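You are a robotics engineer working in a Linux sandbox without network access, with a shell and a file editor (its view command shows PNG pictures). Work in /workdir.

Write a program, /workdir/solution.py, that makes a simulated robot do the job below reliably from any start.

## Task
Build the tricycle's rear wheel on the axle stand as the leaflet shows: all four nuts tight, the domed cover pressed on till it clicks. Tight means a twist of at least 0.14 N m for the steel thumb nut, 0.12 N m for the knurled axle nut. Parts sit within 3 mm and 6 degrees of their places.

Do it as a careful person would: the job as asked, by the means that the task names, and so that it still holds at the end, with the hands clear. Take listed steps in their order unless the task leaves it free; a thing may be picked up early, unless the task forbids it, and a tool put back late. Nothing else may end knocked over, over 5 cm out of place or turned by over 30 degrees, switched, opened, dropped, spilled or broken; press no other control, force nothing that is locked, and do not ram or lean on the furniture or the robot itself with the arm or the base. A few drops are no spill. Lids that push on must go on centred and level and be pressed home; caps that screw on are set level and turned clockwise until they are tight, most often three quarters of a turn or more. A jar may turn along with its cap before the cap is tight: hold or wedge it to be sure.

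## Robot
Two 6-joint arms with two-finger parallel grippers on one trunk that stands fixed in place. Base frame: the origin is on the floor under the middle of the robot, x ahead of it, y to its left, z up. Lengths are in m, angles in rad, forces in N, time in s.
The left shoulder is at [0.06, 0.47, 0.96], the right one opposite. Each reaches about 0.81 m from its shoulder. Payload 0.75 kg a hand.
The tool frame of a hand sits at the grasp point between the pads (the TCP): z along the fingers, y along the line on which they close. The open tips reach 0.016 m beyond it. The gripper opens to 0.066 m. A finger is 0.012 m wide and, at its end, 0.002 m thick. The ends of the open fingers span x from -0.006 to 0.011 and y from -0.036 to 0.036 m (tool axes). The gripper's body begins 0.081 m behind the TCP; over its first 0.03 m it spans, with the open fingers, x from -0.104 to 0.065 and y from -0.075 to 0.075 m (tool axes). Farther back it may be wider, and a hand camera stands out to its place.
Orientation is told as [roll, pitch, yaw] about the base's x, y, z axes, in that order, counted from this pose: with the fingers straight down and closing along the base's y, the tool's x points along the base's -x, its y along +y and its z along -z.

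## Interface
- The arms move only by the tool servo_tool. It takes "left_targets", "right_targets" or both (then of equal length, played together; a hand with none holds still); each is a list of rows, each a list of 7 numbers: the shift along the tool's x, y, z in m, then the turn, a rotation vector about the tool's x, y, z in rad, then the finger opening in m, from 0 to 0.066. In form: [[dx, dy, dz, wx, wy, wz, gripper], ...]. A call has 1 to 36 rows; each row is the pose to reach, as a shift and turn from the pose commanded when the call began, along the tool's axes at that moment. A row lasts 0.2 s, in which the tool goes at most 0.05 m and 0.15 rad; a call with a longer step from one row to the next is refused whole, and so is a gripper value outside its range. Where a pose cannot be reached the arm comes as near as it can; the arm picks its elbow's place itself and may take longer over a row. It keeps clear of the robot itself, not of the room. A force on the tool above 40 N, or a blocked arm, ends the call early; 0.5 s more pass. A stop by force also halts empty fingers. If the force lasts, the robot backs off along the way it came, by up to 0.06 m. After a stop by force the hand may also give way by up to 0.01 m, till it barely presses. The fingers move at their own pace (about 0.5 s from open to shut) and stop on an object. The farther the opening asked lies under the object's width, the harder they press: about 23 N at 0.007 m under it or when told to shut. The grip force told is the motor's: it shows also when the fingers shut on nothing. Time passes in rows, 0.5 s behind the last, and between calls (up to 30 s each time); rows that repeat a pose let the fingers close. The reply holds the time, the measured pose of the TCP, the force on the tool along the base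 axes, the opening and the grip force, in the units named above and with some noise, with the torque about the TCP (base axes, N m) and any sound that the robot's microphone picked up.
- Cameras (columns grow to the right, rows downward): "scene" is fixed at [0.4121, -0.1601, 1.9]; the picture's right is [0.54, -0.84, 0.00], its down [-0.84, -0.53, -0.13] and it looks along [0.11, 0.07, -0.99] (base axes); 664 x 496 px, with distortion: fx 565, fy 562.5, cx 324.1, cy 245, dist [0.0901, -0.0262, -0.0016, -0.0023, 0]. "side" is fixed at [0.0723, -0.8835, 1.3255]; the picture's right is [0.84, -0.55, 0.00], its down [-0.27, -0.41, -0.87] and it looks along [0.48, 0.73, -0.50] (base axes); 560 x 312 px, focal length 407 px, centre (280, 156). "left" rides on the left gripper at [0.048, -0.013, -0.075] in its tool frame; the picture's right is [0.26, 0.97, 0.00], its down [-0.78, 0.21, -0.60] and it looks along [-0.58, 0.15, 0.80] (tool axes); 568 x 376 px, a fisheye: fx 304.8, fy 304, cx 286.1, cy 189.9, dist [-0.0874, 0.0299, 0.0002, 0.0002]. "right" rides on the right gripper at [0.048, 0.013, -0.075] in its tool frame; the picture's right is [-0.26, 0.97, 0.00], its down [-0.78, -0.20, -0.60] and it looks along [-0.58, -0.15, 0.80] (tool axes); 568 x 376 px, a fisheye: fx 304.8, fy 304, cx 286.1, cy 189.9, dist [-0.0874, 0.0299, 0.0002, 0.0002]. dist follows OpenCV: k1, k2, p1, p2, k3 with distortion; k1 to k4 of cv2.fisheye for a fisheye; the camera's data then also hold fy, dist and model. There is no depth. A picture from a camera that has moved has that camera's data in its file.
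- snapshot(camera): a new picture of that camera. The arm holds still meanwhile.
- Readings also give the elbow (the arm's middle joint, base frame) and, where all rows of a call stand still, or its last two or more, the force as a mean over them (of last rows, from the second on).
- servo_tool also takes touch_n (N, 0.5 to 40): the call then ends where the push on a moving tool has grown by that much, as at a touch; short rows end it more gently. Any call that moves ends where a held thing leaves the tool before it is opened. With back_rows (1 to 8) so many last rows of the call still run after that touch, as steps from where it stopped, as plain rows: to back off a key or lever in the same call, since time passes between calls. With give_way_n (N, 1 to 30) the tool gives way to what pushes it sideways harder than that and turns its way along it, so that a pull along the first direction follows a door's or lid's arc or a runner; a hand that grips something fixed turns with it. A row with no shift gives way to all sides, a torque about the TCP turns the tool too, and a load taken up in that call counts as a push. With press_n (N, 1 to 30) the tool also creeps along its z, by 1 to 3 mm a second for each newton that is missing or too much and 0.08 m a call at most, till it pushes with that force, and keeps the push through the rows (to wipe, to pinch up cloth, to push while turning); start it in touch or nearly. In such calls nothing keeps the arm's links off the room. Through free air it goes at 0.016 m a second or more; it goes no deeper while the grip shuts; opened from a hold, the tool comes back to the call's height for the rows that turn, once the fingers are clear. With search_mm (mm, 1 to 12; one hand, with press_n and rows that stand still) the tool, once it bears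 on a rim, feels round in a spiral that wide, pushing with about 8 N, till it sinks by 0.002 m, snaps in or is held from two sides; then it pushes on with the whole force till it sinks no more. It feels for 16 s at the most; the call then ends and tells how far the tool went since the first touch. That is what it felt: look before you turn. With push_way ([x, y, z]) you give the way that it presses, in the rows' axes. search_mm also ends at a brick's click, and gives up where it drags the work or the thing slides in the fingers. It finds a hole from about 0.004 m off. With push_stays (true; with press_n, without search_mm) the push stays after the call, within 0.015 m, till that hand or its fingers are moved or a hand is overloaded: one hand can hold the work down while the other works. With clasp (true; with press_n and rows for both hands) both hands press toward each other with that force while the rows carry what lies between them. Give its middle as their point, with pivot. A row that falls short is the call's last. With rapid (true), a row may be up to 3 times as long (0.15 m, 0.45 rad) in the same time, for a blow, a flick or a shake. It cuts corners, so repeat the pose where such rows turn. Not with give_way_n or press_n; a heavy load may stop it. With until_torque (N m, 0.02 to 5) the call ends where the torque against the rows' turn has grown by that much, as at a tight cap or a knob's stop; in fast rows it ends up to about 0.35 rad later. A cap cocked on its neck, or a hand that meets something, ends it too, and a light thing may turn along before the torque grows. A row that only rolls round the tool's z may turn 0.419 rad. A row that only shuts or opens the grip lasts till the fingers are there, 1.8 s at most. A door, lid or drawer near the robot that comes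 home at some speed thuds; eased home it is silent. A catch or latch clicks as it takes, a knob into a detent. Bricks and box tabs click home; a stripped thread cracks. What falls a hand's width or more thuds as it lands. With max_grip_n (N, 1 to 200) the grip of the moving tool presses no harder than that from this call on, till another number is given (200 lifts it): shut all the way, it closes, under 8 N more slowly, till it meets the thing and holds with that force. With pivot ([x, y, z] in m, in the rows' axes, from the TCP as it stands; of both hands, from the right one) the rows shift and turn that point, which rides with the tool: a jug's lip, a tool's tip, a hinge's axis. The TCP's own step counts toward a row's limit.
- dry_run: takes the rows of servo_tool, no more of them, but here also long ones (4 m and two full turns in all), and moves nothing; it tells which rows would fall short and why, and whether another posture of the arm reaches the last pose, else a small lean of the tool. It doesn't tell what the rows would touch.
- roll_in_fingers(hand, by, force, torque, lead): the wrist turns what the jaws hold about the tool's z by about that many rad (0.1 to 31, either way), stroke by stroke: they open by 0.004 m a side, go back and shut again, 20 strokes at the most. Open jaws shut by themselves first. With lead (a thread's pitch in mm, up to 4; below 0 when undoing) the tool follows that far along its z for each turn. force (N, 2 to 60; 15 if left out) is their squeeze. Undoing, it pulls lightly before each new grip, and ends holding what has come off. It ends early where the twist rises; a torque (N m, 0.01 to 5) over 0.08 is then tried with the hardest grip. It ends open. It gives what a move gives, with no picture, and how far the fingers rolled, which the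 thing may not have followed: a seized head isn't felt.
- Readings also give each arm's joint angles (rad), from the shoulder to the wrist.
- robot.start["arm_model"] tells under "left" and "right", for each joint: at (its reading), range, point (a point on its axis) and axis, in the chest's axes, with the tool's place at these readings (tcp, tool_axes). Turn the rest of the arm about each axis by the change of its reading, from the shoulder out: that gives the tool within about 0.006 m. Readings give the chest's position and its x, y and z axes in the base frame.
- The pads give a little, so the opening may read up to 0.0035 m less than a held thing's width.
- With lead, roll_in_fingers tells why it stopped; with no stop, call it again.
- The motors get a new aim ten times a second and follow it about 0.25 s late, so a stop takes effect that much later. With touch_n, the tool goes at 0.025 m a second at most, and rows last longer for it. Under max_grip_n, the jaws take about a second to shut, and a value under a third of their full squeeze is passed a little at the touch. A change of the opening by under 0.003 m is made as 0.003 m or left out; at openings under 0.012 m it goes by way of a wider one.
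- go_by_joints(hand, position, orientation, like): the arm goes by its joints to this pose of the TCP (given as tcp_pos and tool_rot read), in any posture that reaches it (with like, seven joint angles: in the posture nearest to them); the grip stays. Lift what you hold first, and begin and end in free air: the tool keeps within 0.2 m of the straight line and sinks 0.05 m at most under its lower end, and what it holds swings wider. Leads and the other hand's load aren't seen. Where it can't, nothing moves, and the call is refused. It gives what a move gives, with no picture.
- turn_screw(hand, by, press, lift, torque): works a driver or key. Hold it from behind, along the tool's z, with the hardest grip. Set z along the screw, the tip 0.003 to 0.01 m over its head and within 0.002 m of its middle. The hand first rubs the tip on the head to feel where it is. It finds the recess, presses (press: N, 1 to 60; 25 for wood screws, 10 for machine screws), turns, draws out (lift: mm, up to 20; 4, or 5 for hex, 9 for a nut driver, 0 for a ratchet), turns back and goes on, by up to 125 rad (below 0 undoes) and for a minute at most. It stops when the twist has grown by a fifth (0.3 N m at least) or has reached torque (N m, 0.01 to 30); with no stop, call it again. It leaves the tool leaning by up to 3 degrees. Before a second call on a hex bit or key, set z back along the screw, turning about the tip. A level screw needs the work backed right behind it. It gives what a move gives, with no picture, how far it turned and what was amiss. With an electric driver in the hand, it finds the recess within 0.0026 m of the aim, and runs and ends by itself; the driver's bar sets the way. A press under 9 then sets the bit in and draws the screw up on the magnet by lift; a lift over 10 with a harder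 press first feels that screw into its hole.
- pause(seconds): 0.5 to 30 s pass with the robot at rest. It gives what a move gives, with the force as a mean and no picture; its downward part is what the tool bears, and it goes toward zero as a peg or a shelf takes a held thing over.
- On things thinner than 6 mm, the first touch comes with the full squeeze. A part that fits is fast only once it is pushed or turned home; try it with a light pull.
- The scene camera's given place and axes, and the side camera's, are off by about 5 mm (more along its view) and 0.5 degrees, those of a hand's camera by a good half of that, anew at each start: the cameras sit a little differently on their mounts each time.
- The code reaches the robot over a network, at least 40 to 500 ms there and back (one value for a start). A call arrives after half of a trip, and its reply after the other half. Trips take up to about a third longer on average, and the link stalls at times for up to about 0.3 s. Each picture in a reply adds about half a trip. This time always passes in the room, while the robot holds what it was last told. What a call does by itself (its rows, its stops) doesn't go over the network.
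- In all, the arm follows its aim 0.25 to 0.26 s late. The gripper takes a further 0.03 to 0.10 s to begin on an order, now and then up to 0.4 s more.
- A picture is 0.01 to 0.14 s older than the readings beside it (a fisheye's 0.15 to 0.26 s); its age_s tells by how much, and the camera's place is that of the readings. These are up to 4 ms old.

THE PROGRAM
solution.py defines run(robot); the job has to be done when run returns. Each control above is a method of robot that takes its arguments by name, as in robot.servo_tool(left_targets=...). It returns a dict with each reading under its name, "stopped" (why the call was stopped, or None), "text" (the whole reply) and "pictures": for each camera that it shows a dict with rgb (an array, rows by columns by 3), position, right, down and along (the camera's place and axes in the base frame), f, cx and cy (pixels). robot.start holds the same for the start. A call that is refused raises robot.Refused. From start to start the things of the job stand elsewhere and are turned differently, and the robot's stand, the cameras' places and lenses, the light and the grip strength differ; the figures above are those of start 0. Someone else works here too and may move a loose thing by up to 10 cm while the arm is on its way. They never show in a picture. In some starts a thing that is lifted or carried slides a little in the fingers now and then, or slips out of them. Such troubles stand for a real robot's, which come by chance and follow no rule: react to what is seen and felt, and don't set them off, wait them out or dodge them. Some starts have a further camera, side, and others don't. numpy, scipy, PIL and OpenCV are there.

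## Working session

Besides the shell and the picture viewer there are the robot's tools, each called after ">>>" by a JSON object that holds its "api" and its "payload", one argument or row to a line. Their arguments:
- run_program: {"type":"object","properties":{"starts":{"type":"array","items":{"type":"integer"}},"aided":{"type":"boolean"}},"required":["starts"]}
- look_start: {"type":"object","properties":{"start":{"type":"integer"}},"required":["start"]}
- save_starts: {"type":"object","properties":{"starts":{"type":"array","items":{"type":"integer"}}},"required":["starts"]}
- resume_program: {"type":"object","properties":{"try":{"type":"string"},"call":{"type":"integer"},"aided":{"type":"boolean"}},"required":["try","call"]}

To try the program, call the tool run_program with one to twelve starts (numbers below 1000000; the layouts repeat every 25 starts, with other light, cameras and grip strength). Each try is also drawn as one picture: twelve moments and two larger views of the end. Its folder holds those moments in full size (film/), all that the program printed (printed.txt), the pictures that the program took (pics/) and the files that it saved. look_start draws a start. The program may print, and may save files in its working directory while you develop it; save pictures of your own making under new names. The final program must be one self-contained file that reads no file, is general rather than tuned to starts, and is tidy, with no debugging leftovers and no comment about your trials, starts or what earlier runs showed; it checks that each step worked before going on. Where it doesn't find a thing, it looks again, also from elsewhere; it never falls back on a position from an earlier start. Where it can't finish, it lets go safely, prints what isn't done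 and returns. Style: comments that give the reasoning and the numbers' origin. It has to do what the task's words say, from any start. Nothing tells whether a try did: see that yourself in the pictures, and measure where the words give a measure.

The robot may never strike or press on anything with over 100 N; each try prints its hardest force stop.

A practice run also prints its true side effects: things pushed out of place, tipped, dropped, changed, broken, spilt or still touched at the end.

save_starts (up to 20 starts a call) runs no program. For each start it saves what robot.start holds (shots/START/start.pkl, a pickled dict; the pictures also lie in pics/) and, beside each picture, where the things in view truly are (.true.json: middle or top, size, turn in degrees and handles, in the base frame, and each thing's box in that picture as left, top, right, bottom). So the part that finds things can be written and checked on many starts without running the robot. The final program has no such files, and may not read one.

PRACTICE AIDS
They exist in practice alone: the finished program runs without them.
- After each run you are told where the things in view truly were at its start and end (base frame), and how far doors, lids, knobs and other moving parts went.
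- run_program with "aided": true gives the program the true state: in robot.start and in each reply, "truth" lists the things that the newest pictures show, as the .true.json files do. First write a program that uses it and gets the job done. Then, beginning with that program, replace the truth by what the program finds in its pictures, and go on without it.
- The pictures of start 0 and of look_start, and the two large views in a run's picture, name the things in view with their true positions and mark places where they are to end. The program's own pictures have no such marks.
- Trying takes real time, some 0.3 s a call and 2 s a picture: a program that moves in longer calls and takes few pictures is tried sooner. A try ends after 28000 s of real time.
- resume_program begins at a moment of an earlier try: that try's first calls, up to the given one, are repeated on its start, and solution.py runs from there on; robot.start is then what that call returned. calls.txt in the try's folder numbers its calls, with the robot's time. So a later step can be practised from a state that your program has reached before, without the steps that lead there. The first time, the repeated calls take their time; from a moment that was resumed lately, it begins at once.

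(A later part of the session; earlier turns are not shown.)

```bash
cd /workdir; cat src/g_handle.py
```

```text
# -------------------------------------------------------- taking and passing parts

PINCH = np.array([3.5, 0, 11]) * MM     # in the tool frame: where the toed-in fingertips press
TIP_CORNERS = FINGER[0][:2]
# For each part, in mm: the width that the fingers meet, the best height to pinch it at, and the
# height of what lies under the fingertips there (on the board, on the part or on the wheel).
GRIPS = {kind: np.array(sizes) * MM for kind, sizes in {
    "collar": (21.4, 7, 0), "studded disc": (21.6, 26, 12), "tyre": (19.3, 14, 8),
    "drilled disc": (32.2, 10, 2.7), "thumb nut": (19.8, 15.5, 0), "bush": (26, 15, 10), "washer": (39.2, 3, 0),
    "axle nut": (21, 9, 2), "cover": (38, 10, 2.5)}.items()}
TYRE_WALL = 76.3 * MM       # radius of the middle of the tyre's wall
PLAY = 14 * MM              # the fingers come down this much wider than the part
SPARE = 10 * MM             # and let go of it by this much, where there is less room
SNUG = 6 * MM               # this much is the least that they can be aimed within
CROSSING = 107 * MM         # height over the board at which a part clears the axle
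HOVER = 32 * MM             # height over a grasp from which the hand looks and comes down
SPINS = np.arange(0, 360, 10) * DEG
SLANTS = np.arange(0, 51, 5) * DEG      # far from the shoulder, the fingers have to lean outwards


def grasp(kind, spin, slant, side=1):
    """A part as it sits in the hand, taken with the fingers at `slant` to its axis.

    The tyre is too wide for the hand and is taken by its wall, on the hand's left or right `side`.
    """
    _, height, ledge = GRIPS[kind]
    R = leaning(spin, slant)
    p = -R @ PINCH + (side * TYRE_WALL * R[:, 1] if kind == "tyre" else 0)
    p[2] += max(height, ledge + 0.8 * MM - ((TIP_CORNERS - PINCH) @ R[2]).min())
    return Body(kind, -p @ R, R.T)


def hand_for(held, p, R):
    """The hand's pose that puts what it holds at the pose p, R."""
    R = R @ held.R.T
    return p - R @ held.p, R


def pinched(held):
    """The point on a held part's axis that lies between the fingertips, in the tool frame."""
    return held.p + held.axis * GRIPS[held.kind][1]


def lowest_point(body):
    """Height of the lowest point of a part, however it is turned."""
    _, _, _, outer, z0, z1 = body.shape.tubes.T
    return body.p[2] + (np.minimum(z0 * body.axis[2], z1 * body.axis[2]) - outer * np.sin(body.tilt)).min()


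def lowest_tip(p, R, opening):
    return p[2] + (TIP_CORNERS @ R[2]).min() - abs(R[2, 1]) * opening / 2


class Handler(Bench):
    """Finds parts, picks them up, and passes or turns them until the right hand holds them well."""

    def __init__(self, robot):
        super().__init__(robot)
        # For the part whose turn it is: how many mishaps there were, and the hand's axes in each failed grasp.
        self.setbacks, self.failed = 0, []

    def ease(self, arm, p, R, opening, but=None, rise=HOVER, stretch=False):
        """Up to 1: how well a hand reaches a pose from above and has room there; 0 or less: not at all."""
        reach = (min(arm.slack(p, R, stretch), arm.slack(p + UP * rise, R, stretch)) - 0.015) / 0.3
        if reach <= 0:
            return 0.0
        gap = self.clearance(arm, p, R, opening, but)
        if gap > 1 * MM and "studded disc" in self.built and not stretch:   # the wheel overhangs the board
            gap = min(gap, *(self.clearance(arm, p + UP * up, R, opening, but) for up in (0.02, 0.04, 0.06)))
        return min(reach, (gap - 1 * MM) / (4.5 * MM), 1) * (0.6 + 0.2 * np.cos(arm.solve(p, R)[[3, 5]]).sum())

    def best_seat(self, held, seats):
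        """Of the seats (poses in the wheel's frame), the easiest for this hold: (ease, seat)."""
        def ease(seat):
            part = seat.borne_by(self.wheel.p + UP * 2 * MM, self.wheel.R)      # it may slide the last 2 mm
            return self.ease(self.right, *hand_for(held, part.p, part.R), GRIPS[held.kind][0] + SPARE,
                             rise=CROSSING - seat.p[2])

        return max(((ease(seat), seat) for seat in seats), key=lambda way: way[0], default=(0, None))

    def squeeze(self, arm, p, R, part):
        """For a part that has fallen close beside something: (ease, the hand's shift across).

        The fingers open less and may come down off centre. Only their thin tips have to fit in: the
        wedge behind those pushes the part aside. A pinch up to 3 mm too high still holds.
        """
        opening = GRIPS[part.kind][0] + SNUG
        tips = np.vstack([(FINGER[0][:4] + ACROSS * opening / 2) * (1, side, 1) for side in (1, -1)]) @ R.T
        # A part on its side rolls away from a fingertip that comes down 3 mm inside its flank.
        asides = np.array([0, 0.5, -0.5] + [1, -1] * int(abs(part.axis[2]) < 0.5)) * SNUG
        for wedged, aside in itertools.product(np.arange(0, 17, 4) * MM, asides):
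            place = p + R[:, 1] * aside
            if self.gap(place + tips + UP * min(wedged, 3 * MM), part) > 0.5 * MM:
                ease = self.ease(arm, place + UP * wedged, R, opening, part, stretch=True)
                if ease > 0:
                    return (0.5 + 0.2 * ease) * (1 - (wedged + abs(aside)) / (24 * MM)), aside
        return 0, 0

    def grasps(self, arm, part, slants, stretch=False):
        """The grasps that this arm can take on a part where it lies: (ease, slant, the part in the hand)."""
        opening = GRIPS[part.kind][0] + PLAY
        for slant, spin, side in itertools.product(slants, SPINS, (1, -1) if part.kind == "tyre" else (1,)):
            held = grasp(part.kind, spin, slant, side)
            p, R = hand_for(held, part.p, part.R)
            if R[2, 2] > -0.53 or abs(R[2, 1]) > 0.3:       # from above, and closing about level
                continue
            floor = max(self.floor(p + R @ (PINCH + ACROSS * s * opening / 2)) for s in (1, -1))
            short = max(floor + 0.5 * MM - lowest_tip(p, R, opening), 0)
            if short < 3 * MM:
                held.p = held.p - UP * short @ R
                ease = self.ease(arm, p + UP * short, R, opening, part, stretch=stretch)
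                if ease <= 0 and stretch and part.kind in SMALL and arm.slack(p, R, stretch) > 0.015:
                    ease, aside = self.squeeze(arm, p + UP * short, R, part)
                    held.p = held.p - ACROSS * aside
                if ease > 0:
                    failures = sum(norm(rotvec(R @ other.T)) < 20 * DEG for other in self.failed)
                    yield ease * (1 - 2 * abs(R[2, 1])) * (1 - short / (6 * MM)) * 0.5 ** failures, slant, held

    def locate(self, kind):
        """The part of this kind, freshly seen from close by; if it was moved, it is sought again."""
        for attempt in range(6):
            parts = [body for body in self.loose if body.kind == kind]
            if not parts:
                self.survey()
                continue
            part = max(parts, key=lambda body: (self.screened(body.middle), body.merit))
            for distance in (0.12 + RADIUS[kind], 0.25):
                view = self.look_at(self.nearer_arm(part.p), part.middle, distance, attempt + self.setbacks)
                self.loose = [body for body in self.loose if body is not part]
                if view is None:
                    continue
                found = self.recognise(view, part.middle, SMALL if kind in SMALL else (kind,))
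                if not found:
                    self.spot_big(view)
                    self.spot_small(view)
                    if sum(body.kind == kind for body in self.loose) >= len(parts):     # it lies elsewhere now
                        break
                    found = self.recognise(view, part.middle, (kind,), least=0.33)
                if found:
                    if found.kind in EITHER_WAY_UP and found.axis @ part.axis < -0.7:   # its top end stays the same
                        found.p, found.R = found.p + found.axis * HEIGHT[found.kind], found.R * (1, -1, -1)
                    self.note(found)
                    if found.kind == kind and found in self.loose:
                        found.views = [view]
                        return found
        raise Trouble(f"the {kind} is nowhere to be seen")

    def check_grip(self, arm, kind):
        if arm.width < GRIPS[kind][0] - 6 * MM:
            raise Mishap(f"the {kind} is not between the fingers")

    def close_on(self, arm, kind):
        arm.grip(0)
        self.check_grip(arm, kind)

    def let_go(self, arm, kind, rise=HOVER):
        """Take the strain off the arm first, or it would spring and drag things as the fingers open."""
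        arm.push(0)
        arm.held = None
        arm.grip(GRIPS[kind][0] + SPARE)
        arm.rise(rise, rest=2)

    def seen_again(self, view, part, others):
        """The part as a close view shows it. A big outline also tells of an error in the hand's height."""
        trials = []
        for reach, up in [(0, 0), (9, 0)] + [(9, up) for up in (-6, -3, 3, 6)] * (part.kind in BIG):
            trial = part.copy()
            if up:      # such an error may have made it look tilted
                trial.p, trial.R = part.p + UP * up * MM, swing(part.axis, UP) @ part.R
            shifted_to_edges(view, view.edges(), trial, reach * MM, 1 * MM, others)
            self.refine(trial, [view], part.resting and not up, others, (4 if reach else 6, 4, 3, 2, 1.5), part.resting)
            trials.append((evidence(trial, abs(up) / 100), trial))
        return max(trials, key=lambda trial: trial[0])[1]

    def pick(self, arm, part, held, giver=None):
        """Take a part with this grasp, from where it lies or from the other hand."""
        p, R = hand_for(held, part.p, part.R)
        if not giver:
            self.rest(self.other(arm))
        self.failed.append(R)       # until it has worked
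        arm.opening = GRIPS[part.kind][0] + PLAY
        if part.kind in SMALL and self.clearance(arm, p, R, arm.opening, part) < 1 * MM:
            arm.opening = GRIPS[part.kind][0] + SNUG
        self.cross_to(arm, p + UP * HOVER, R)
        view = self.look(arm)
        others = self.standing() if giver else self.things(part)
        seen = self.seen_again(view, part, others)
        if seen.match < 0.38 or norm(seen.middle - part.middle) > 12 * MM:
            raise Mishap(f"the {part.kind} is not where it was seen")
        if norm(seen.middle - part.middle) < 3 * MM:    # two views fix its height better than one
            self.refine(seen, [view] + part.views, False, others, (2, 1.5), steady=part.resting)
        p = p + seen.middle - part.middle
        arm.settle(p + UP * 12 * MM, R, np.array([1.2, 1.2, 3]) * MM, 4, 0.012)
        arm.settle(p, R, np.array([1, 1, 0.7]) * MM, 6, 0.005)
        self.close_on(arm, part.kind)
        arm.held = held = seen.within(*arm.pose())
        if part.kind != "tyre":     # the fingers centre it
            held.p = held.p - ACROSS * pinched(held)[1]
        if giver:
            self.let_go(giver, part.kind, 0.05)
            self.rest(giver)
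        else:
            self.loose = [body for body in self.loose if body is not part]
            arm.rise(HOVER, rest=2)
        self.check_hold(arm)
        self.failed.pop()

    def check_hold(self, arm):
        """Look, and measure how the part sits in the hand, where it may have slid or swung."""
        view, held = self.look(arm), arm.held
        self.check_grip(arm, held.kind)
        p, R = arm.hand_in(view)
        x, z = np.mgrid[-7:7.1:0.7, -7:7.1:1.0].reshape(2, -1) * MM
        shifts, guesses = np.c_[x, 0 * x, z] @ R.T, []
        rolls = np.arange(-3, 4) * 0.025 if held.kind == "tyre" else [0]    # it hangs out to one side
        for pivot, roll in itertools.product((0, -0.1, 0.1, -0.2, 0.2), rolls):
            trial = held.within(PINCH, np.eye(3)).borne_by(p + R @ PINCH, R @ turn(np.array([roll, pivot, 0])))
            local, _, normal, _ = visible_edges(view, trial, self.standing(), 5)
            if len(local):
                uv = view.project(trial.p + local @ trial.R.T + shifts[:, None])
                score = edge_agreement(view, view.edges(), uv, normal) - 5 * np.hypot(x, z) - 0.2 * abs(pivot)
                guesses.append((score.max(), trial.p + shifts[score.argmax()], trial.R))
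        guesses.sort(key=lambda guess: -guess[0])
        trials = [expect(held.borne_by(p, R), 1.5 * MM, 0.1, 0.03) for _ in range(len(rolls) + 2)]
        for body, guess in zip(trials[1:], guesses):
            _, body.p, body.R = guess
        for body in trials:
            fit([view], [body], (3, 2, 1.5), self.standing())
        # Bright metal mirrors all sorts of edges, so a new pose has to fit better than the old one.
        body = max(trials, key=lambda body: body.match + 0.03 * (body is trials[0]))
        if body.match > 0.4:
            arm.held = body.within(p, R)
        return body

    def screened(self, X):
        """Whether the finished wheel would stand between the hands and these places."""
        return np.linalg.norm(X - self.axle - (0.06, 0, 0), axis=-1) < 0.135

    def free_spots(self, arm, kind):
        """Places on the board, and their merit: nothing lies near, and this hand and the right one reach them."""
        x, y = np.mgrid[-0.12:0.121:0.02, -0.36:0.361:0.02].reshape(2, -1)
        X = self.board.p + np.c_[x, y, 0 * x] @ self.board.R.T
        room = np.min([body.shape.distance((X + UP * 0.008 - body.p) @ body.R) for body in self.standing()]
                      + [np.linalg.norm(X - place, axis=1) - 0.015 for place in self.doubtful()], 0) - RADIUS[kind]
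        if kind in SMALL:   # not under the wheel's rim
            room = np.minimum(room, np.linalg.norm(X - self.axle, axis=1) - RADIUS["tyre"] - RADIUS[kind])
        own, far = (np.linalg.norm((X - hand.shoulder)[:, :2], axis=1) for hand in (arm, self.right))
        # Up to 0.5 m from its shoulder a hand can lean any way; at 0.62 m it still has some choice.
        reach = np.abs(far - (0.5 if arm is self.right else 0.62)) / 0.2 + np.maximum(own - 0.62, 0) / 0.1
        return X, np.minimum(room / 0.045, 1) - reach - 3 * self.screened(X) - 9 * (room < 0.012) - 9 * (far > 0.7)

    def way_down(self, arm, held):
        """The best way to put a held part on a free spot: merit, and the hand's pose.

        Within 30 degrees of upright, a part rights itself. One that the hand can't turn so far is laid
        on its side, in such a way that leaning fingers can take it from its top.
        """
        spots, merit = self.free_spots(arm, held.kind)
        upright, best = -rotvec(swing(FINGERS_DOWN @ held.axis, UP))[1], (-np.inf, None, None)
        leans = np.clip(wrap(upright + np.array([0, 8, -8, 90, -90]) * DEG), -31 * DEG, 50 * DEG)
        for lean, i, azimuth in itertools.product(dict.fromkeys(leans), np.argsort(-merit)[:10], SPINS[::2]):
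            R = leaning(azimuth, lean)
            body = Body(held.kind, R @ held.p, R @ held.R)
            worth = merit[i] - (2 * body.tilt if body.tilt < 30 * DEG else 1.5 + abs(body.tilt - 90 * DEG))
            if worth + 1 > best[0]:
                if body.tilt >= 30 * DEG:
                    from_top = leaning(azimuth_of(-body.axis), 45 * DEG)
                    worth -= 2 * (self.right.slack(spots[i] + UP * 0.02, from_top) < 0.1)
                p = spots[i] - body.middle * (1, 1, 0) - UP * min(lowest_point(body), lowest_tip(np.zeros(3), R, 0))
                ease = self.ease(arm, p, R, GRIPS[held.kind][0] + PLAY)
                if ease > 0 and worth + ease > best[0]:
                    best = (worth + ease, p, R)
        return best

    def set_down(self, arm):
        merit, p, R = self.way_down(arm, arm.held)
        if merit < -5:
            raise Trouble(f"there is no place to put the {arm.held.kind} down")
        self.cross_to(arm, p + UP * 20 * MM, R)
        self.check_hold(arm)
        body = arm.held.borne_by(p, R)
        p = p + UP * (self.board.p[2] - min(lowest_point(body), lowest_tip(p, R, 0)))
        arm.move(p + UP * 5 * MM, R, 0.008, rest=2)
        arm.move(p - UP * 1 * MM, R, 0.004, rest=2, free=False)
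        if arm.pose()[0][2] > p[2] + 4 * MM:
            self.strange.append(body.middle)
            raise Mishap(f"something is in the way of the {body.kind}")
        self.loose += self.held(arm)
        self.let_go(arm, body.kind)

    def hand_over(self, seats):
        """The tyre is too big for any free spot, so it goes from the left hand to the right in the air."""
        left, right = self.arms
        centre, apart = np.array([0.47, 0, self.board.p[2] + 0.13]), 38 * DEG
        self.rest(right)
        for _ in range(2):      # the second time with its sag in the fingers known
            self.cross_to(left, *hand_for(left.held, centre, turn(UP * (-apart - bearing(left.held.R.T)))))
            self.check_hold(left)
        tyre, = self.held(left)
        ways = [grasp("tyre", apart - azimuth_of(tyre.R[:, 0]), slant, -1) for slant in SLANTS[4:]]
        held = max(ways, key=lambda held: min(self.ease(right, *hand_for(held, tyre.p, tyre.R), 0),
                                              self.best_seat(held, seats)[0]))
        self.pick(right, tyre, held, left)

    def choose_grasp(self, part, seats):
        """The arm and its grasp: one that also serves on a seat, else one to stand the part better."""
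        seat_ease, ways = {}, []
        for ease, slant, held in self.grasps(self.right, part, SLANTS):
            # Only the drilled disc's spin in the hand matters on the seat, and the tyre's side.
            key = (slant, held.p[1] > 0.03, bearing(held.R.T) if part.kind == "drilled disc" else 0)
            if key not in seat_ease:
                seat_ease[key] = self.best_seat(held, seats)[0]
            if seat_ease[key] > 0:
                ways.append((min(ease, seat_ease[key]) + 0.2 * ease - 0.3 * slant, self.right, held))
        for stretch in (False, True):
            ways = ways or list(self.first_grasps(part, stretch))
        if not ways:
            raise Mishap(f"neither hand can get at the {part.kind}")
        return max(ways, key=lambda way: way[0])[1:]

    def first_grasps(self, part, stretch):
        """Grasps on a part that is out of the right hand's easy reach, or lies askew: (merit, arm, hold)."""
        for arm in self.arms:
            best, slants = {}, np.arange(-170, 181, 10) * DEG
            if stretch:     # so far out, few slants serve
                slants = np.arange(-180, 180, 2.5) * DEG
            for ease, slant, held in self.grasps(arm, part, slants, stretch):
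                if part.kind == "tyre" and arm is self.left and held.p[1] < 0 and slant > 15 * DEG:
                    yield 9 + ease - abs(slant - 30 * DEG), arm, held       # this way it can be handed over
                best[slant] = max(best.get(slant, (0, None)), (ease, held), key=lambda way: way[0])
            for ease, held in best.values():
                yield ease * (1 + 3 * stretch) + self.way_down(arm, held)[0], arm, held

    def take(self, kind, seats):
        """Get a part into the right hand, held so that it can go on one of the seats; gives that seat."""
        for _ in range(8):
            if self.left.held and kind == "tyre" and self.left.held.p[1] < 0:
                self.hand_over(seats)
            elif self.left.held:
                self.set_down(self.left)
            elif self.right.held:
                ease, seat = self.best_seat(self.right.held, seats)
                if ease > 0:
                    return seat
                self.set_down(self.right)
            else:
                part = self.locate(kind)
                arm, held = self.choose_grasp(part, seats)
                self.pick(arm, part, held)
        self.find_stand()       # it may have been moved
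        raise Mishap(f"no grasp on the {kind} serves to put it on")
```

```bash
cd /workdir; head -c 6000 runs/044_start214/out.txt; cat exp/test5.py
```

```text
 [7] view not placed
 [9] view not placed
 [9] view not placed
 [9] view not placed
 [9] view not placed
!  [16] stopped: stopped in row 13 (right hand): the force on the tool passed its limit at 40 N (the readings are from after th
== state mishap16 at call 16, t=35, cpu=9
 [23] find_stand moved [0. 0. 0.]
== state 00 at call 23, t=44, cpu=9
 [25] pick collar left at [-117.5  439.2   -8.6] tilt 0 slant 20 az 40 seat ease 0.00
 [33]   closed 21.1 of 21.4 23.2 moved [ 0.4  1.  -0.2]
 [35]   hold m 0.74/0.66 n 104 shift [ 1.4 -0.4 -0.1] turn [ 0.3 -1.1  0. ] w 21.1 est-true [-1.1 -1.5  0.6] z 22.3 tilt 1 yaw -47.0
 [35] set down left
 [37]   hold m 0.70/0.58 n 102 shift [-0.   0.1 -0. ] turn [-0.2  0.4  0. ] w 20.7 est-true [-0.9 -1.5  0.5] z 17.3 tilt 1 yaw -121.0
!  [44] stopped: stopped in row 12 (right hand): the force on the tool passed its limit at 40 N (the readings are from after th
Trying again: stopped in row 12 (right hand): the force on the tool passed its limit at 40 N (the readings are from after the stop); the commanded pose is now the measured one.
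== state mishap44 at call 44, t=86, cpu=12
!  [49] stopped: stopped in row 7 (right hand): the force on the tool passed its limit at 40 N (the readings are from after the
Trying again: stopped in row 7 (right hand): the force on the tool passed its limit at 40 N (the readings are from after the stop); the commanded pose is now the measured one.
== state mishap49 at call 49, t=93, cpu=12
!  [55] stopped: stopped in row 10 (right hand): the force on the tool passed its limit at 40 N (the readings are from after th
Trying again: stopped in row 10 (right hand): the force on the tool passed its limit at 40 N (the readings are from after the stop); the commanded pose is now the measured one.
== state mishap55 at call 55, t=101, cpu=12
Trying again: something is in the right hand's way.
== state mishap60 at call 60, t=108, cpu=12
Trying again: something is in the right hand's way.
== state mishap66 at call 66, t=117, cpu=12
Trying again: something is in the right hand's way.
== state mishap72 at call 72, t=125, cpu=12
Trying again: something is in the right hand's way.
== state mishap78 at call 78, t=134, cpu=12
!  [84] stopped: stopped in row 10 (right hand): the force on the tool passed its limit at 40 N (the readings are from after th
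Trying again: stopped in row 10 (right hand): the force on the tool passed its limit at 40 N (the readings are from after the stop); the commanded pose is now the measured one.
== state mishap84 at call 84, t=143, cpu=12
!  [90] stopped: stopped in row 7 (right hand): the force on the tool passed its limit at 40 N (the readings are from after the
Trying again: stopped in row 7 (right hand): the force on the tool passed its limit at 40 N (the readings are from after the stop); the commanded pose is now the measured one.
== state mishap90 at call 90, t=151, cpu=12
!  [96] stopped: stopped in row 6 (right hand): the force on the tool passed its limit at 40 N (the readings are from after the
Trying again: stopped in row 6 (right hand): the force on the tool passed its limit at 40 N (the readings are from after the stop); the commanded pose is now the measured one.
== state mishap96 at call 96, t=159, cpu=12
!  [102] stopped: stopped in row 6 (right hand): the force on the tool passed its limit at 40 N (the readings are from after the
Trying again: stopped in row 6 (right hand): the force on the tool passed its limit at 40 N (the readings are from after the stop); the commanded pose is now the measured one.
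== state mishap102 at call 102, t=166, cpu=12
Trying again: something is in the right hand's way.
== state mishap108 at call 108, t=175, cpu=12
Traceback (most recent call last):
  File "solution.py", line 2298, in run
    go(robot)
    ~~^^^^^^^
  File "solution.py", line 2426, in go
    for kind in ('collar', 'studded disc', 'drilled disc'): b.mount(kind)
                                                            ~~~~~~~^^^^^^
  File "solution.py", line 2145, in mount
    raise Trouble(f"the {kind} could not be fitted")
<run_path>.Trouble: the collar could not be fitted
! crashed <run_path>.Trouble: the collar could not be fitted
!end: calls 113 t=181 cpu=12

class Enough(Exception): pass
T0 = time.time()
S_NO = int(os.getcwd().split('start')[-1])
_take = Log.take
def take(s, rep):
    _take(s, rep)
    if time.time() - T0 > 46 * 60: raise Enough('real time is up')
Log.take = take

def t_pick2(b, arm, part, held, giver=None):
    if b.ledge(part.middle) > 0:
        p, R = hand_for(held, part.p, part.R); w = GRIPS[part.kind][0]
        print('! dish pick', b.robot.n, part.kind, arm.side, 'tilt %.0f' % (part.tilt / DEG), (part.middle - b.axle) / MM, 'clear', np.array([b.clearance(arm, p + UP * u * MM, R, w + o, part) for o, u in ((PLAY, 0), (SNUG, 0), (SNUG, 3), (SNUG, 6), (SNUG, 9))]) / MM, 'aside %.0f' % (pinched(held)[1] / MM))
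trace(Handler, 'pick', t_pick2)

def get(b, kind):
    for _ in range(5):
        try: return b.take(kind, b.seats(kind) or [Body(kind, UP * SITS[kind], turn(UP * s)) for s in SPINS])
        except Mishap as m:
            print('Trying again:', m); b.recover()

def go(robot):
    rng = np.random.default_rng(S_NO)
    b = Job(robot); b.start()
    for kind in ('collar', 'studded disc', 'drilled disc'): b.mount(kind)
    HOME['thumb nut'] = SITS['thumb nut'] - 0.5 * MM
    Job.screw = lambda b, seat, height: None
    b.mount('thumb nut')
    nut = b.thumb_nuts[0]
    other = {208: 'washer', 214: 'axle nut', 201: 'bush', 222: 'washer', 217: 'axle nut', 215: 'cover'}[S_NO]
    for kind in ('thumb nut', other):
        seat = get(b, kind)
        for i in range(3 if kind == 'thumb nut' else 2):
            if seat is None: break
            by = -np.sign(b.angle_of(nut)) * (22 + 1e3 * RADIUS[kind] + rng.uniform(-4, 4)) * DEG
            s = Body(kind, turn(UP * by) @ nut.p * rng.uniform(0.8, 1.0), seat.R)
            print('! dropping the', kind, robot.n, 'real %.0f min' % ((time.time() - T0) / 60))
            try:
                b.cross_to(b.right, *b.hand_at(s, CROSSING - 5 * MM))
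                b.right.grip(0.05); b.right.rise(0.03); b.right.grip(0)
            except Mishap as m: print('Trying again:', m)
            b.setbacks, b.failed = 0, []
            b.recover()
            seat = get(b, kind)
            print('! got it' if seat else '! FAILED', robot.n)
        b.empty_hands()
    b.finish()
```

View /workdir/runs/044_start214/film.png

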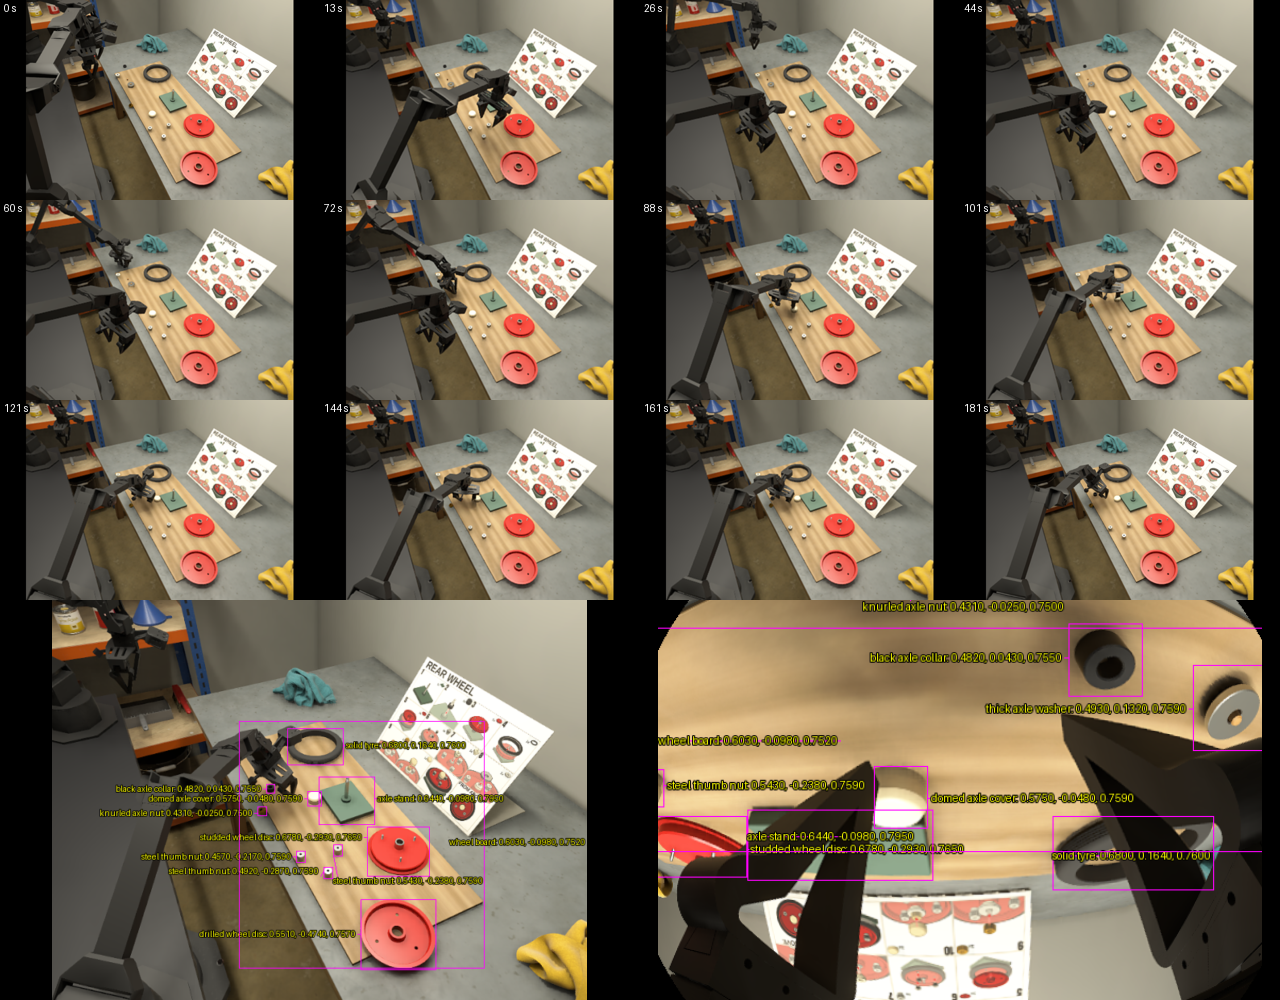

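```bash
cd /workdir; cat src/h_job.py
```

```text
# ------------------------------------------------------------ building the wheel

ORDER = ("collar", "studded disc", "tyre", "drilled disc", "thumb nut", "thumb nut", "thumb nut",
         "bush", "washer", "axle nut", "cover")     # as on the leaflet
# Height of each part's underside over the board, in mm, from the stack of the parts' sizes: where it
# meets what it goes on, where it is far enough on to slide down by itself, where it then sits, where it ends.
MEETS, GUIDED, SITS, HOME = (dict(zip(dict.fromkeys(ORDER), heights)) for heights in np.array([
    (92.8, 83.8, 24.3, 24.3), (92.8, 83.8, 36.3, 36.3), (48.5, 44.5, 39.4, 39.4), (67.7, 58.7, 50.3, 50.3),
    (64, 61.2, 58.3, 53.3), (92.8, 83.8, 58.3, 58.3), (92.8, 83.8, 76.3, 76.3), (92.8, 91, 89.3, 81.8),
    (95, 86.4, 83.4, 82.3)]).T * MM)
NUTS = {"thumb nut": (0.8 * MM, 0.14), "axle nut": (1.25 * MM, 0.12)}     # pitch (M5, M8), twist asked
SEATED = 2.2 * MM       # the task allows 3 mm; a picture gives a height to about 0.7 mm
# Studs are told by their angle from the side of the wheel that is nearest to the right shoulder.
IN_REACH = 66 * DEG     # a nut can be set on a stud this far round
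QUICK = 0.3             # rad a row, in the open fingers' swing back round a nut
WORK_ANGLE = 8 * DEG    # here the hand can swing round a thumb nut without meeting the axle


class Job(Handler):
    """Builds the wheel. A seat is a part's pose in the wheel's frame, so it follows stand and wheel."""

    def __init__(self, robot):
        super().__init__(robot)
        self.thumb_nuts = []    # the seats of those that are tight

    def start(self):
        for arm in self.arms:
            arm.calibrate_mount(self.robot.start["pictures"][arm.side])
            self.rest(arm)
        cameras = ["scene"] * 2 + ["side"] * ("side" in self.robot.start["pictures"])
        if not any(map(self.find_board, cameras)):
            raise Trouble("the board with the axle stand is nowhere to be seen")
        try:
            self.survey()
        except Mishap:      # what is still missing is sought when its turn comes
            self.recover()
        self.make_room()

    def make_room(self):
        """Small parts that lie close behind the stand are moved while a hand can still get at them."""
        for kind in [body.kind for body in self.loose if body.kind in SMALL and self.screened(body.middle)]:
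            try:
                part = self.locate(kind)
                _, arm, held = max(self.first_grasps(part, False), key=lambda way: way[0], default=(0, None, None))
                if arm:
                    self.pick(arm, part, held)
            except Trouble as trouble:
                print(f"Left for later: {trouble}.")
                self.recover()
            self.empty_hands()

    # Seats.

    def on_wheel(self, seat, height):
        """Where a part is that is lined up with its seat, with its underside at that height."""
        return Body(seat.kind, np.r_[seat.p[:2], height], seat.R).borne_by(self.wheel.p, self.wheel.R)

    def angle_of(self, seat):
        return wrap(azimuth_of(self.wheel.R @ seat.p) - azimuth_of(self.right.shoulder - self.axle))

    def free_studs(self):
        seats = [Body("thumb nut", np.r_[stud * MM, 0]) for stud in STUDS]
        return [seat for seat in seats if all(norm((seat.p - nut.p)[:2]) > 0.01 for nut in self.thumb_nuts)]

    def seats(self, kind):
        """All the ways in which a part may sit."""
        places = [np.zeros(3)]
        if kind == "thumb nut":
            places = [seat.p for seat in self.free_studs() if abs(self.angle_of(seat)) < IN_REACH + 10 * DEG]
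        return [Body(kind, place + UP * SITS[kind], turn(UP * spin))
                for place in places for spin in (SPINS[::12] if kind == "drilled disc" else SPINS)]

    # Putting a part on.

    def hand_at(self, seat, height):
        part = self.on_wheel(seat, height)
        return hand_for(self.right.held, part.p, part.R)

    def height(self):
        """Of the held part's underside over the board."""
        return self.held(self.right)[0].p[2] - self.axle[2]

    def check_stand(self):
        """Chance lays under 0.2 of an outline on edges. After three setbacks the fixed camera is believed."""
        if self.stand.seen > 60 and self.stand.match < 0.22 and self.setbacks < 3:
            raise Mishap("the stand is not where it was")

    def off_seat(self, seat):
        return norm((self.held(self.right)[0].p - self.on_wheel(seat, 0).p)[:2])

    def line_up(self, seat):
        """Bring the held part to just over its seat, correcting by eye on the way down."""
        arm, meets = self.right, MEETS[seat.kind]
        if self.height() < meets + 3 * MM and self.off_seat(seat) < 0.01:
            arm.rise(meets + 6 * MM - self.height(), rest=2)
        else:
            self.cross_to(arm, *self.hand_at(seat, CROSSING))
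        for gap in np.array([7, 3, 3, 3]) * MM:
            self.check_hold(arm)
            self.check_stand()
            p, R = self.hand_at(seat, meets + gap)
            tolerance = np.array([0.6, 0.6, 1.8]) * MM
            if gap < 5 * MM and norm((arm.pose()[0] - p) / tolerance) < 1.6:
                break
            arm.settle(p, R, tolerance, 5, 0.008)

    def wiggle(self, seat, radius):
        """Stir the held part round its seat under a light push (4 N), so that it finds its way on."""
        arm, height, path = self.right, self.height(), []
        for share in np.arange(1, 17) / 16:
            shift = radius * np.sin(np.pi * share) * heading(4 * np.pi * share)
            spin = radius / STUD_CIRCLE * np.sin(2 * np.pi * share) * (seat.kind == "drilled disc")
            part = self.on_wheel(seat, height)
            path.append(arm.solve(*hand_for(arm.held, part.p + shift, turn(UP * spin) @ part.R)) + arm.dip(6 * MM))
        arm.follow(path, rest=2, free=False)

    def slide_on(self, seat):
        """Lower the held part in steps so short that the soft arm presses 7 N at most if it catches."""
        arm, radii = self.right, [2.5 * MM, 1.5 * MM]
        # The tyre is left to slide its last bit: pushed home, it may jam the inner fingertip against the disc.
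        enough = GUIDED["tyre"] if seat.kind == "tyre" else SITS[seat.kind] + 1.5 * MM
        while self.height() > enough:
            goal = max(self.height() - 10 * MM, enough - 4.5 * MM)
            arm.move(*self.hand_at(seat, goal), 0.004, rest=2, free=False)
            if self.height() > max(goal + 4 * MM, enough):
                if not radii:
                    break
                self.wiggle(seat, radii.pop())

    def put_on(self, seat):
        """Put the held part on its seat and let go of it."""
        arm, kind = self.right, seat.kind
        for _ in range(3):
            self.line_up(seat)
            arm.sounds = ""
            self.slide_on(seat)
            self.check_hold(arm)
            self.check_stand()
            if self.height() < GUIDED[kind] and self.off_seat(seat) < 0.3 * RADIUS[kind]:
                break
        else:
            arm.rise(MEETS[kind] + 0.01 - self.height())
            self.set_down(arm)
            raise Mishap(f"the {kind} would not go on")
        if kind in NUTS:    # a short twist starts the thread
            place = self.on_wheel(seat, self.height() - 1 * MM).p
            self.glide(arm.held, place, bearing(arm.pose()[1]) - 15 * DEG, free=False)
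        if kind == "cover":
            self.press((8, 12, 16))
        self.let_go(arm, kind)

    # Nuts and cover.

    def turned_to(self, seat, angle, height):
        """Reckon with the wheel turned so that a stud is at that angle; gives the seat's place then."""
        if seat.kind == "thumb nut":
            self.wheel.R = turn(UP * (angle - self.angle_of(seat))) @ self.wheel.R
        return self.on_wheel(seat, height).p

    def hand_on(self, held, place, azimuth):
        """The hand's pose on an upright part at that place, facing that way."""
        return hand_for(held, place, turn(UP * (azimuth - bearing(held.R.T))))

    def sweep(self, held, place, most):
        """The widest clockwise swing that the hand has round a nut: its merit, first and last azimuth."""
        azimuths = azimuth_of(place - self.right.shoulder) + np.linspace(most, -most, 19)
        eases = np.array([self.ease(self.right, *self.hand_on(held, place, azimuth), GRIPS[held.kind][0] + SPARE,
                                    rise=0.01) for azimuth in azimuths])
        best = (0,) + (bearing(self.right.pose()[1]),) * 2
        for free, run in itertools.groupby(range(19), key=lambda i: eases[i] > 0.03):
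            run = list(run)
            first, last = azimuths[run[0]], azimuths[run[-1]]
            best = max(best, (free * (first - last + 0.5 * eases[run].mean()), first, last), key=lambda way: way[0])
        return best

    def glide(self, held, place, azimuth, **options):
        """Swing the hand about a nut's axis, while the nut goes round the axle to `place`."""
        arm, middle = self.right, pinched(held)
        (p0, R0), (p1, R1) = arm.pose(), self.hand_on(held, place, azimuth)
        swung = wrap(bearing(R1) - bearing(R0))
        lean = rotvec(turn(-UP * swung) @ R1 @ R0.T)
        start, end = p0 + R0 @ middle - self.axle, p1 + R1 @ middle - self.axle
        round_axle = wrap(azimuth_of(end) - azimuth_of(start)) * (held.kind == "thumb nut")
        end, path, step = turn(-UP * round_axle) @ end, [], QUICK if options.get("rapid") else 0.125
        for s in eased(int(max(abs(swung), abs(round_axle), norm(lean)) / step) + 1):
            R = turn(UP * swung * s) @ turn(lean * s) @ R0
            path.append(arm.solve(self.axle + turn(UP * round_axle * s) @ (start + (end - start) * s) - R @ middle, R))
        return arm.follow(path, **options)

    def come_round(self, held, seat, height, azimuth):
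        """Bring the open fingers down round a nut that is on its seat."""
        arm = self.right
        arm.opening = GRIPS[seat.kind][0] + SPARE
        self.cross_to(arm, *self.hand_on(held, self.on_wheel(seat, height + 25 * MM).p, azimuth))
        self.look(arm, *([] if seat in self.thumb_nuts else [self.on_wheel(seat, height)]))
        self.check_stand()
        for over, step in ((16 * MM, 0.012), (0, 0.006)):
            arm.settle(*self.hand_on(held, self.on_wheel(seat, height + over).p, azimuth), 1.5 * MM, 3, step)

    def turn_wheel(self, seat, height, by):
        """Turn the wheel by a thumb nut, hand and wheel as one."""
        arm, start = self.right, self.on_wheel(seat, height).p
        end, outward = self.axle + turn(UP * by) @ (start - self.axle), azimuth_of(start - arm.shoulder)

        def ease(held, azimuth):
            return min(self.ease(arm, *self.hand_on(held, start, azimuth), GRIPS[seat.kind][0] + SPARE),
                       arm.slack(*self.hand_on(held, end, azimuth + by)) / 0.3)

        held, azimuth = max(itertools.product([grasp(seat.kind, 0, slant) for slant in SLANTS],
                                              outward - by / 2 + np.arange(-30, 31, 10) * DEG),
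                            key=lambda way: ease(*way))
        self.come_round(held, seat, height, azimuth)
        self.close_on(arm, seat.kind)
        self.glide(held, end, azimuth + by - 3 * DEG, free=False)     # any twist left over tightens
        self.let_go_of_nut(held, seat)
        self.look(arm)

    def bring_free_stud(self):
        for _ in range(4):
            free = min(map(self.angle_of, self.free_studs()), key=abs)
            if abs(free) < IN_REACH:
                return
            seat = min(self.thumb_nuts, key=lambda seat: abs(self.angle_of(seat)))
            angle = self.angle_of(seat)
            goal = np.clip(angle - free + np.sign(free) * 50 * DEG, -72 * DEG, 72 * DEG)
            self.turn_wheel(seat, HOME["thumb nut"], goal - angle)
        raise Trouble("the wheel does not turn to a free stud")

    def follow_nut(self, held, seat, height):
        """The hand tells where a gripped nut has got to, and with it the wheel; gives the nut's place."""
        p, R = self.right.pose()
        return self.turned_to(seat, self.angle_of(held.borne_by(p, R).within(self.wheel.p, self.wheel.R)), height)

    def let_go_of_nut(self, held, seat):
        self.follow_nut(held, seat, 0)
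        self.let_go(self.right, seat.kind)

    def screw(self, seat, height):
        """Run a nut down stroke by stroke and tighten it."""
        arm, kind = self.right, seat.kind
        (pitch, twist), home, width = NUTS[kind], HOME[kind], GRIPS[kind][0]
        if kind == "thumb nut" and abs(self.angle_of(seat) - WORK_ANGLE) > 15 * DEG:
            self.turn_wheel(seat, height, WORK_ANGLE - self.angle_of(seat))
        place = self.on_wheel(seat, home).p
        _, first, last, held = max(((*self.sweep(held, place, 45 * DEG), held)
                                    for held in (grasp(kind, 0, slant) for slant in SLANTS)), key=lambda way: way[0])
        if first - last < 20 * DEG:
            raise Trouble(f"there is no room to turn the {kind}")
        self.come_round(held, seat, height, first)
        # A free nut takes under 0.07 N m. Once it bears, two strokes go well beyond the twist asked, or
        # until the fingers slip; more follow until one shows that twist.
        advance, firm = pitch * (first - last) / (2 * np.pi), 0
        for count in range(int(1.4 * (height - home + 1 * MM) / advance) + 18):
            height = max(height - advance, home)
            place = self.turned_to(seat, WORK_ANGLE, height)
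            limit = (0.07, 0.2, 0.2, twist, twist, twist, twist)[firm % 7]
            # Slowly: in a quick stroke the wrist lags, and the hand drags the loose stand along.
            bears = not self.glide(held, place - UP * 0.7 * MM, last, free=False, opening=0, until_torque=limit)
            self.check_grip(arm, kind)
            if bears and firm == 14:
                print(f"The {kind} is as tight as the fingers get it, but they slip before that twist shows.")
            if bears and (limit == twist or firm == 14):
                return self.let_go_of_nut(held, seat)
            firm += firm % 7 > 0 or bears
            if firm:    # a nut that bears drags the wheel round; fingers that open less bring it back
                arm.push(0)
            else:
                place = self.follow_nut(held, seat, height)
            self.glide(held, place, first, opening=width + (SPARE / 2 if firm else SPARE), rapid=True)
            if norm((arm.pose()[0] - self.hand_on(held, place, first)[0])[:2]) > 12 * MM:
                raise Mishap(f"the fingers caught on something beside the {kind}")
            if count % 5 == 4 and not firm:
                nut = self.gauge(self.look(arm, self.on_wheel(seat, height)), seat)
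                height = np.clip((height + nut.p[2] - self.axle[2]) / 2, home, SITS[kind]) if nut else height
            arm.settle(*self.hand_on(held, self.on_wheel(seat, height).p, first), 2.5 * MM, 4, 0.006)
        arm.rise(HOVER)
        raise Mishap(f"the {kind} does not get tight")

    def press(self, forces):
        """Push straight down, harder and harder, until the cover clicks."""
        for force in forces:
            if not self.clicked():
                self.right.push(-UP * force)

    def clicked(self):
        return "snap" in self.right.sounds or "click" in self.right.sounds

    def press_dome(self, seat):
        """Where the fingers slid on the cover's wall, their shut tips press on its top."""
        arm, top = self.right, self.on_wheel(seat, SITS["cover"] + HEIGHT["cover"]).p
        outward = azimuth_of(top - arm.shoulder)
        ways = [leaning(outward, slant) for slant in SLANTS]
        R = max(ways, key=lambda R: min(arm.slack(top + UP * 0.03 - R @ PINCH, R), 0.15) - 0.1 * R[2, 2])
        tip = TIP_CORNERS[(TIP_CORNERS @ R[2]).argmin()]
        arm.opening = 0
        self.cross_to(arm, top + UP * 25 * MM - R @ tip, R)
        arm.settle(top + UP * 3 * MM - R @ tip, R, 1.5 * MM, 3, 0.008)
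        arm.move(top - UP * 3 * MM - R @ tip, R, 0.003, free=False)
        self.press((10, 15, 20, 25, 30))
        self.let_go(arm, "cover")

    # Checking.

    def gauge(self, view, seat):
        """The part as the view shows it, anywhere on its way down to its seat; None if it isn't there."""
        others = self.things()
        heights = np.arange(HOME[seat.kind], MEETS[seat.kind] + 2 * MM, 0.7 * MM)
        parts = [self.on_wheel(seat, height) for height in heights]
        # Its play and the view's error add up to about 2 mm.
        parts.sort(key=lambda part: -shifted_to_edges(view, view.edges(), part, 2.1 * MM, 0.7 * MM, others))
        for part in parts[:4]:
            if part.kind == "studded disc":     # it may have spun on its way down
                spun_to_edges(view, part, others, np.arange(-60, 60, 1.5) * DEG)
            fit([view], [expect(part, (0.7 * MM, 0.7 * MM, 1.5 * MM), 0.03)], (3, 2, 1.5), others)
        part = max(parts[:4], key=evidence)
        part.views = [view]
        return part if part.seen > 15 and part.match > 0.4 and part.all_round > 0.25 else None

    def seated(self, part):
        return part.p[2] - self.axle[2] < SITS[part.kind] + SEATED and part.tilt < 5 * DEG

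    def inspect(self, seat):
        """See where a part is that was let go on its seat. Bad news is checked from two more places."""
        expected, parts = self.on_wheel(seat, SITS[seat.kind]), []
        for attempt in range(3):
            view = (self.look_at(self.right, expected.middle, 0.12 + RADIUS[seat.kind], 2 * attempt - 2) if attempt
                    else self.look(self.right, expected))
            parts += filter(None, [view and self.gauge(view, seat)])
            part = max(parts, key=lambda part: part.all_round + 0.2 * part.views[0].placed, default=None)
            if part and self.seated(part):
                break
        if part and part.kind == "studded disc":
            self.wheel.R = turn(UP * azimuth_of(part.R[:, 0]))
        return part

    def enter(self, seat):
        """Count a part as built. From now on it is a landmark; the tyre, with its play, only hides."""
        kind, place = seat.kind, np.r_[seat.p[:2], HOME[seat.kind]]
        names = ("tubes",) if kind == "tyre" else ("tubes", "rings", "walls")
        self.stand.shape = self.stand.shape.joined(seat.shape, place, True, names)
        self.wheel.shape = self.wheel.shape.joined(seat.shape, place, False, names)
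        self.built.append(kind)
        self.setbacks, self.failed = 0, []
        self.thumb_nuts += [seat] * (kind == "thumb nut")
        alike = sorted((body for body in self.loose if body.kind == kind), key=lambda body: -body.merit)
        self.loose = [body for body in self.loose if body not in alike[ORDER.count(kind) - self.built.count(kind):]]

    def recover(self):
        """After a mishap: note what has fallen from the fingers, get them clear, and see where the stand is."""
        self.setbacks += 1
        for arm in self.arms:
            with contextlib.suppress(Mishap):
                arm.push(0)
            if arm.held and arm.width < GRIPS[arm.held.kind][0] - 6 * MM:
                place, kind, arm.held = self.held(arm)[0].middle, arm.held.kind, None
                self.loose.append(Body(kind, np.r_[place[:2], self.floor(place)]))
            with contextlib.suppress(Mishap):
                if not arm.held:
                    arm.grip(arm.width + SPARE)
                if arm.pose()[0][2] < self.board.p[2] + CROSSING + 0.02:
                    arm.rise(HOVER)
        if any(norm((arm.pose()[0] - self.axle)[:2]) < 0.15 for arm in self.arms):
            with contextlib.suppress(Mishap):
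                self.find_stand()

    def mount(self, kind):
        """One part, from finding it to seeing it home; after a mishap, from wherever it then is."""
        seat, placed, fast, tight, misses = None, False, False, False, 0
        for _ in range(12):
            try:
                holding = self.right.held or self.left.held
                if holding or seat is None:
                    seat, placed, misses = None, False, 0
                    if kind == "thumb nut" and not (holding and self.seats(kind)):
                        self.empty_hands()
                        self.bring_free_stud()
                    seat = self.take(kind, self.seats(kind))
                    self.put_on(seat)
                    placed = True
                clicked = kind == "cover" and self.clicked()
                started = placed and kind in NUTS       # a pull at a nut on its thread would lift the whole stand
                part = self.inspect(seat)
                height = part.p[2] - self.axle[2] if part else HOME[kind]
                if not (fast or clicked or part and misses < 3):    # three vain grasps: what showed was not the part
                    seat = None
                elif not (started or fast or clicked or self.seated(part)):
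                    misses += 1
                    arm, held = self.choose_grasp(part, self.seats(kind))
                    self.pick(arm, part, held)
                elif kind in NUTS and not (tight and height < HOME[kind] + SEATED):
                    fast = True     # from now on it is there, even where a picture fails to show it
                    self.screw(seat, np.clip(height, HOME[kind], SITS[kind]))
                    tight = True
                elif kind == "cover" and not clicked:
                    self.press_dome(seat)
                else:
                    return self.enter(seat)
            except Mishap as mishap:
                print(f"Trying again: {mishap}.")
                away = norm((self.right.pose()[0] - self.on_wheel(seat, 0).p)[:2]) - RADIUS[kind] if seat else 0
                if away > 0.03 and not (placed or fast):    # lost or put down on the way, so it is sought there
                    seat = None
                self.recover()
        raise Trouble(f"the {kind} could not be fitted")

    def empty_hands(self):
        for arm, _ in itertools.product(self.arms, range(3)):
            try:
                if arm.held:
                    self.set_down(arm)
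            except Mishap:
                self.recover()

    def finish(self):
        """Leave nothing in the hands, and take them out of the way."""
        self.empty_hands()
        for arm in self.arms:
            self.rest(arm)


def run(robot):
    job = Job(robot)
    try:
        job.start()
        for kind in ORDER:
            job.mount(kind)
        print("The wheel is built: four nuts tight, the cover clicked home.")
    except (Trouble, robot.Refused) as trouble:
        print(f"Stopped: {trouble}. Not done: {', '.join(ORDER[len(job.built):])}.")
    try:
        job.finish()
    except (Trouble, robot.Refused) as trouble:
        print(f"The hands could not be cleared: {trouble}.")
```

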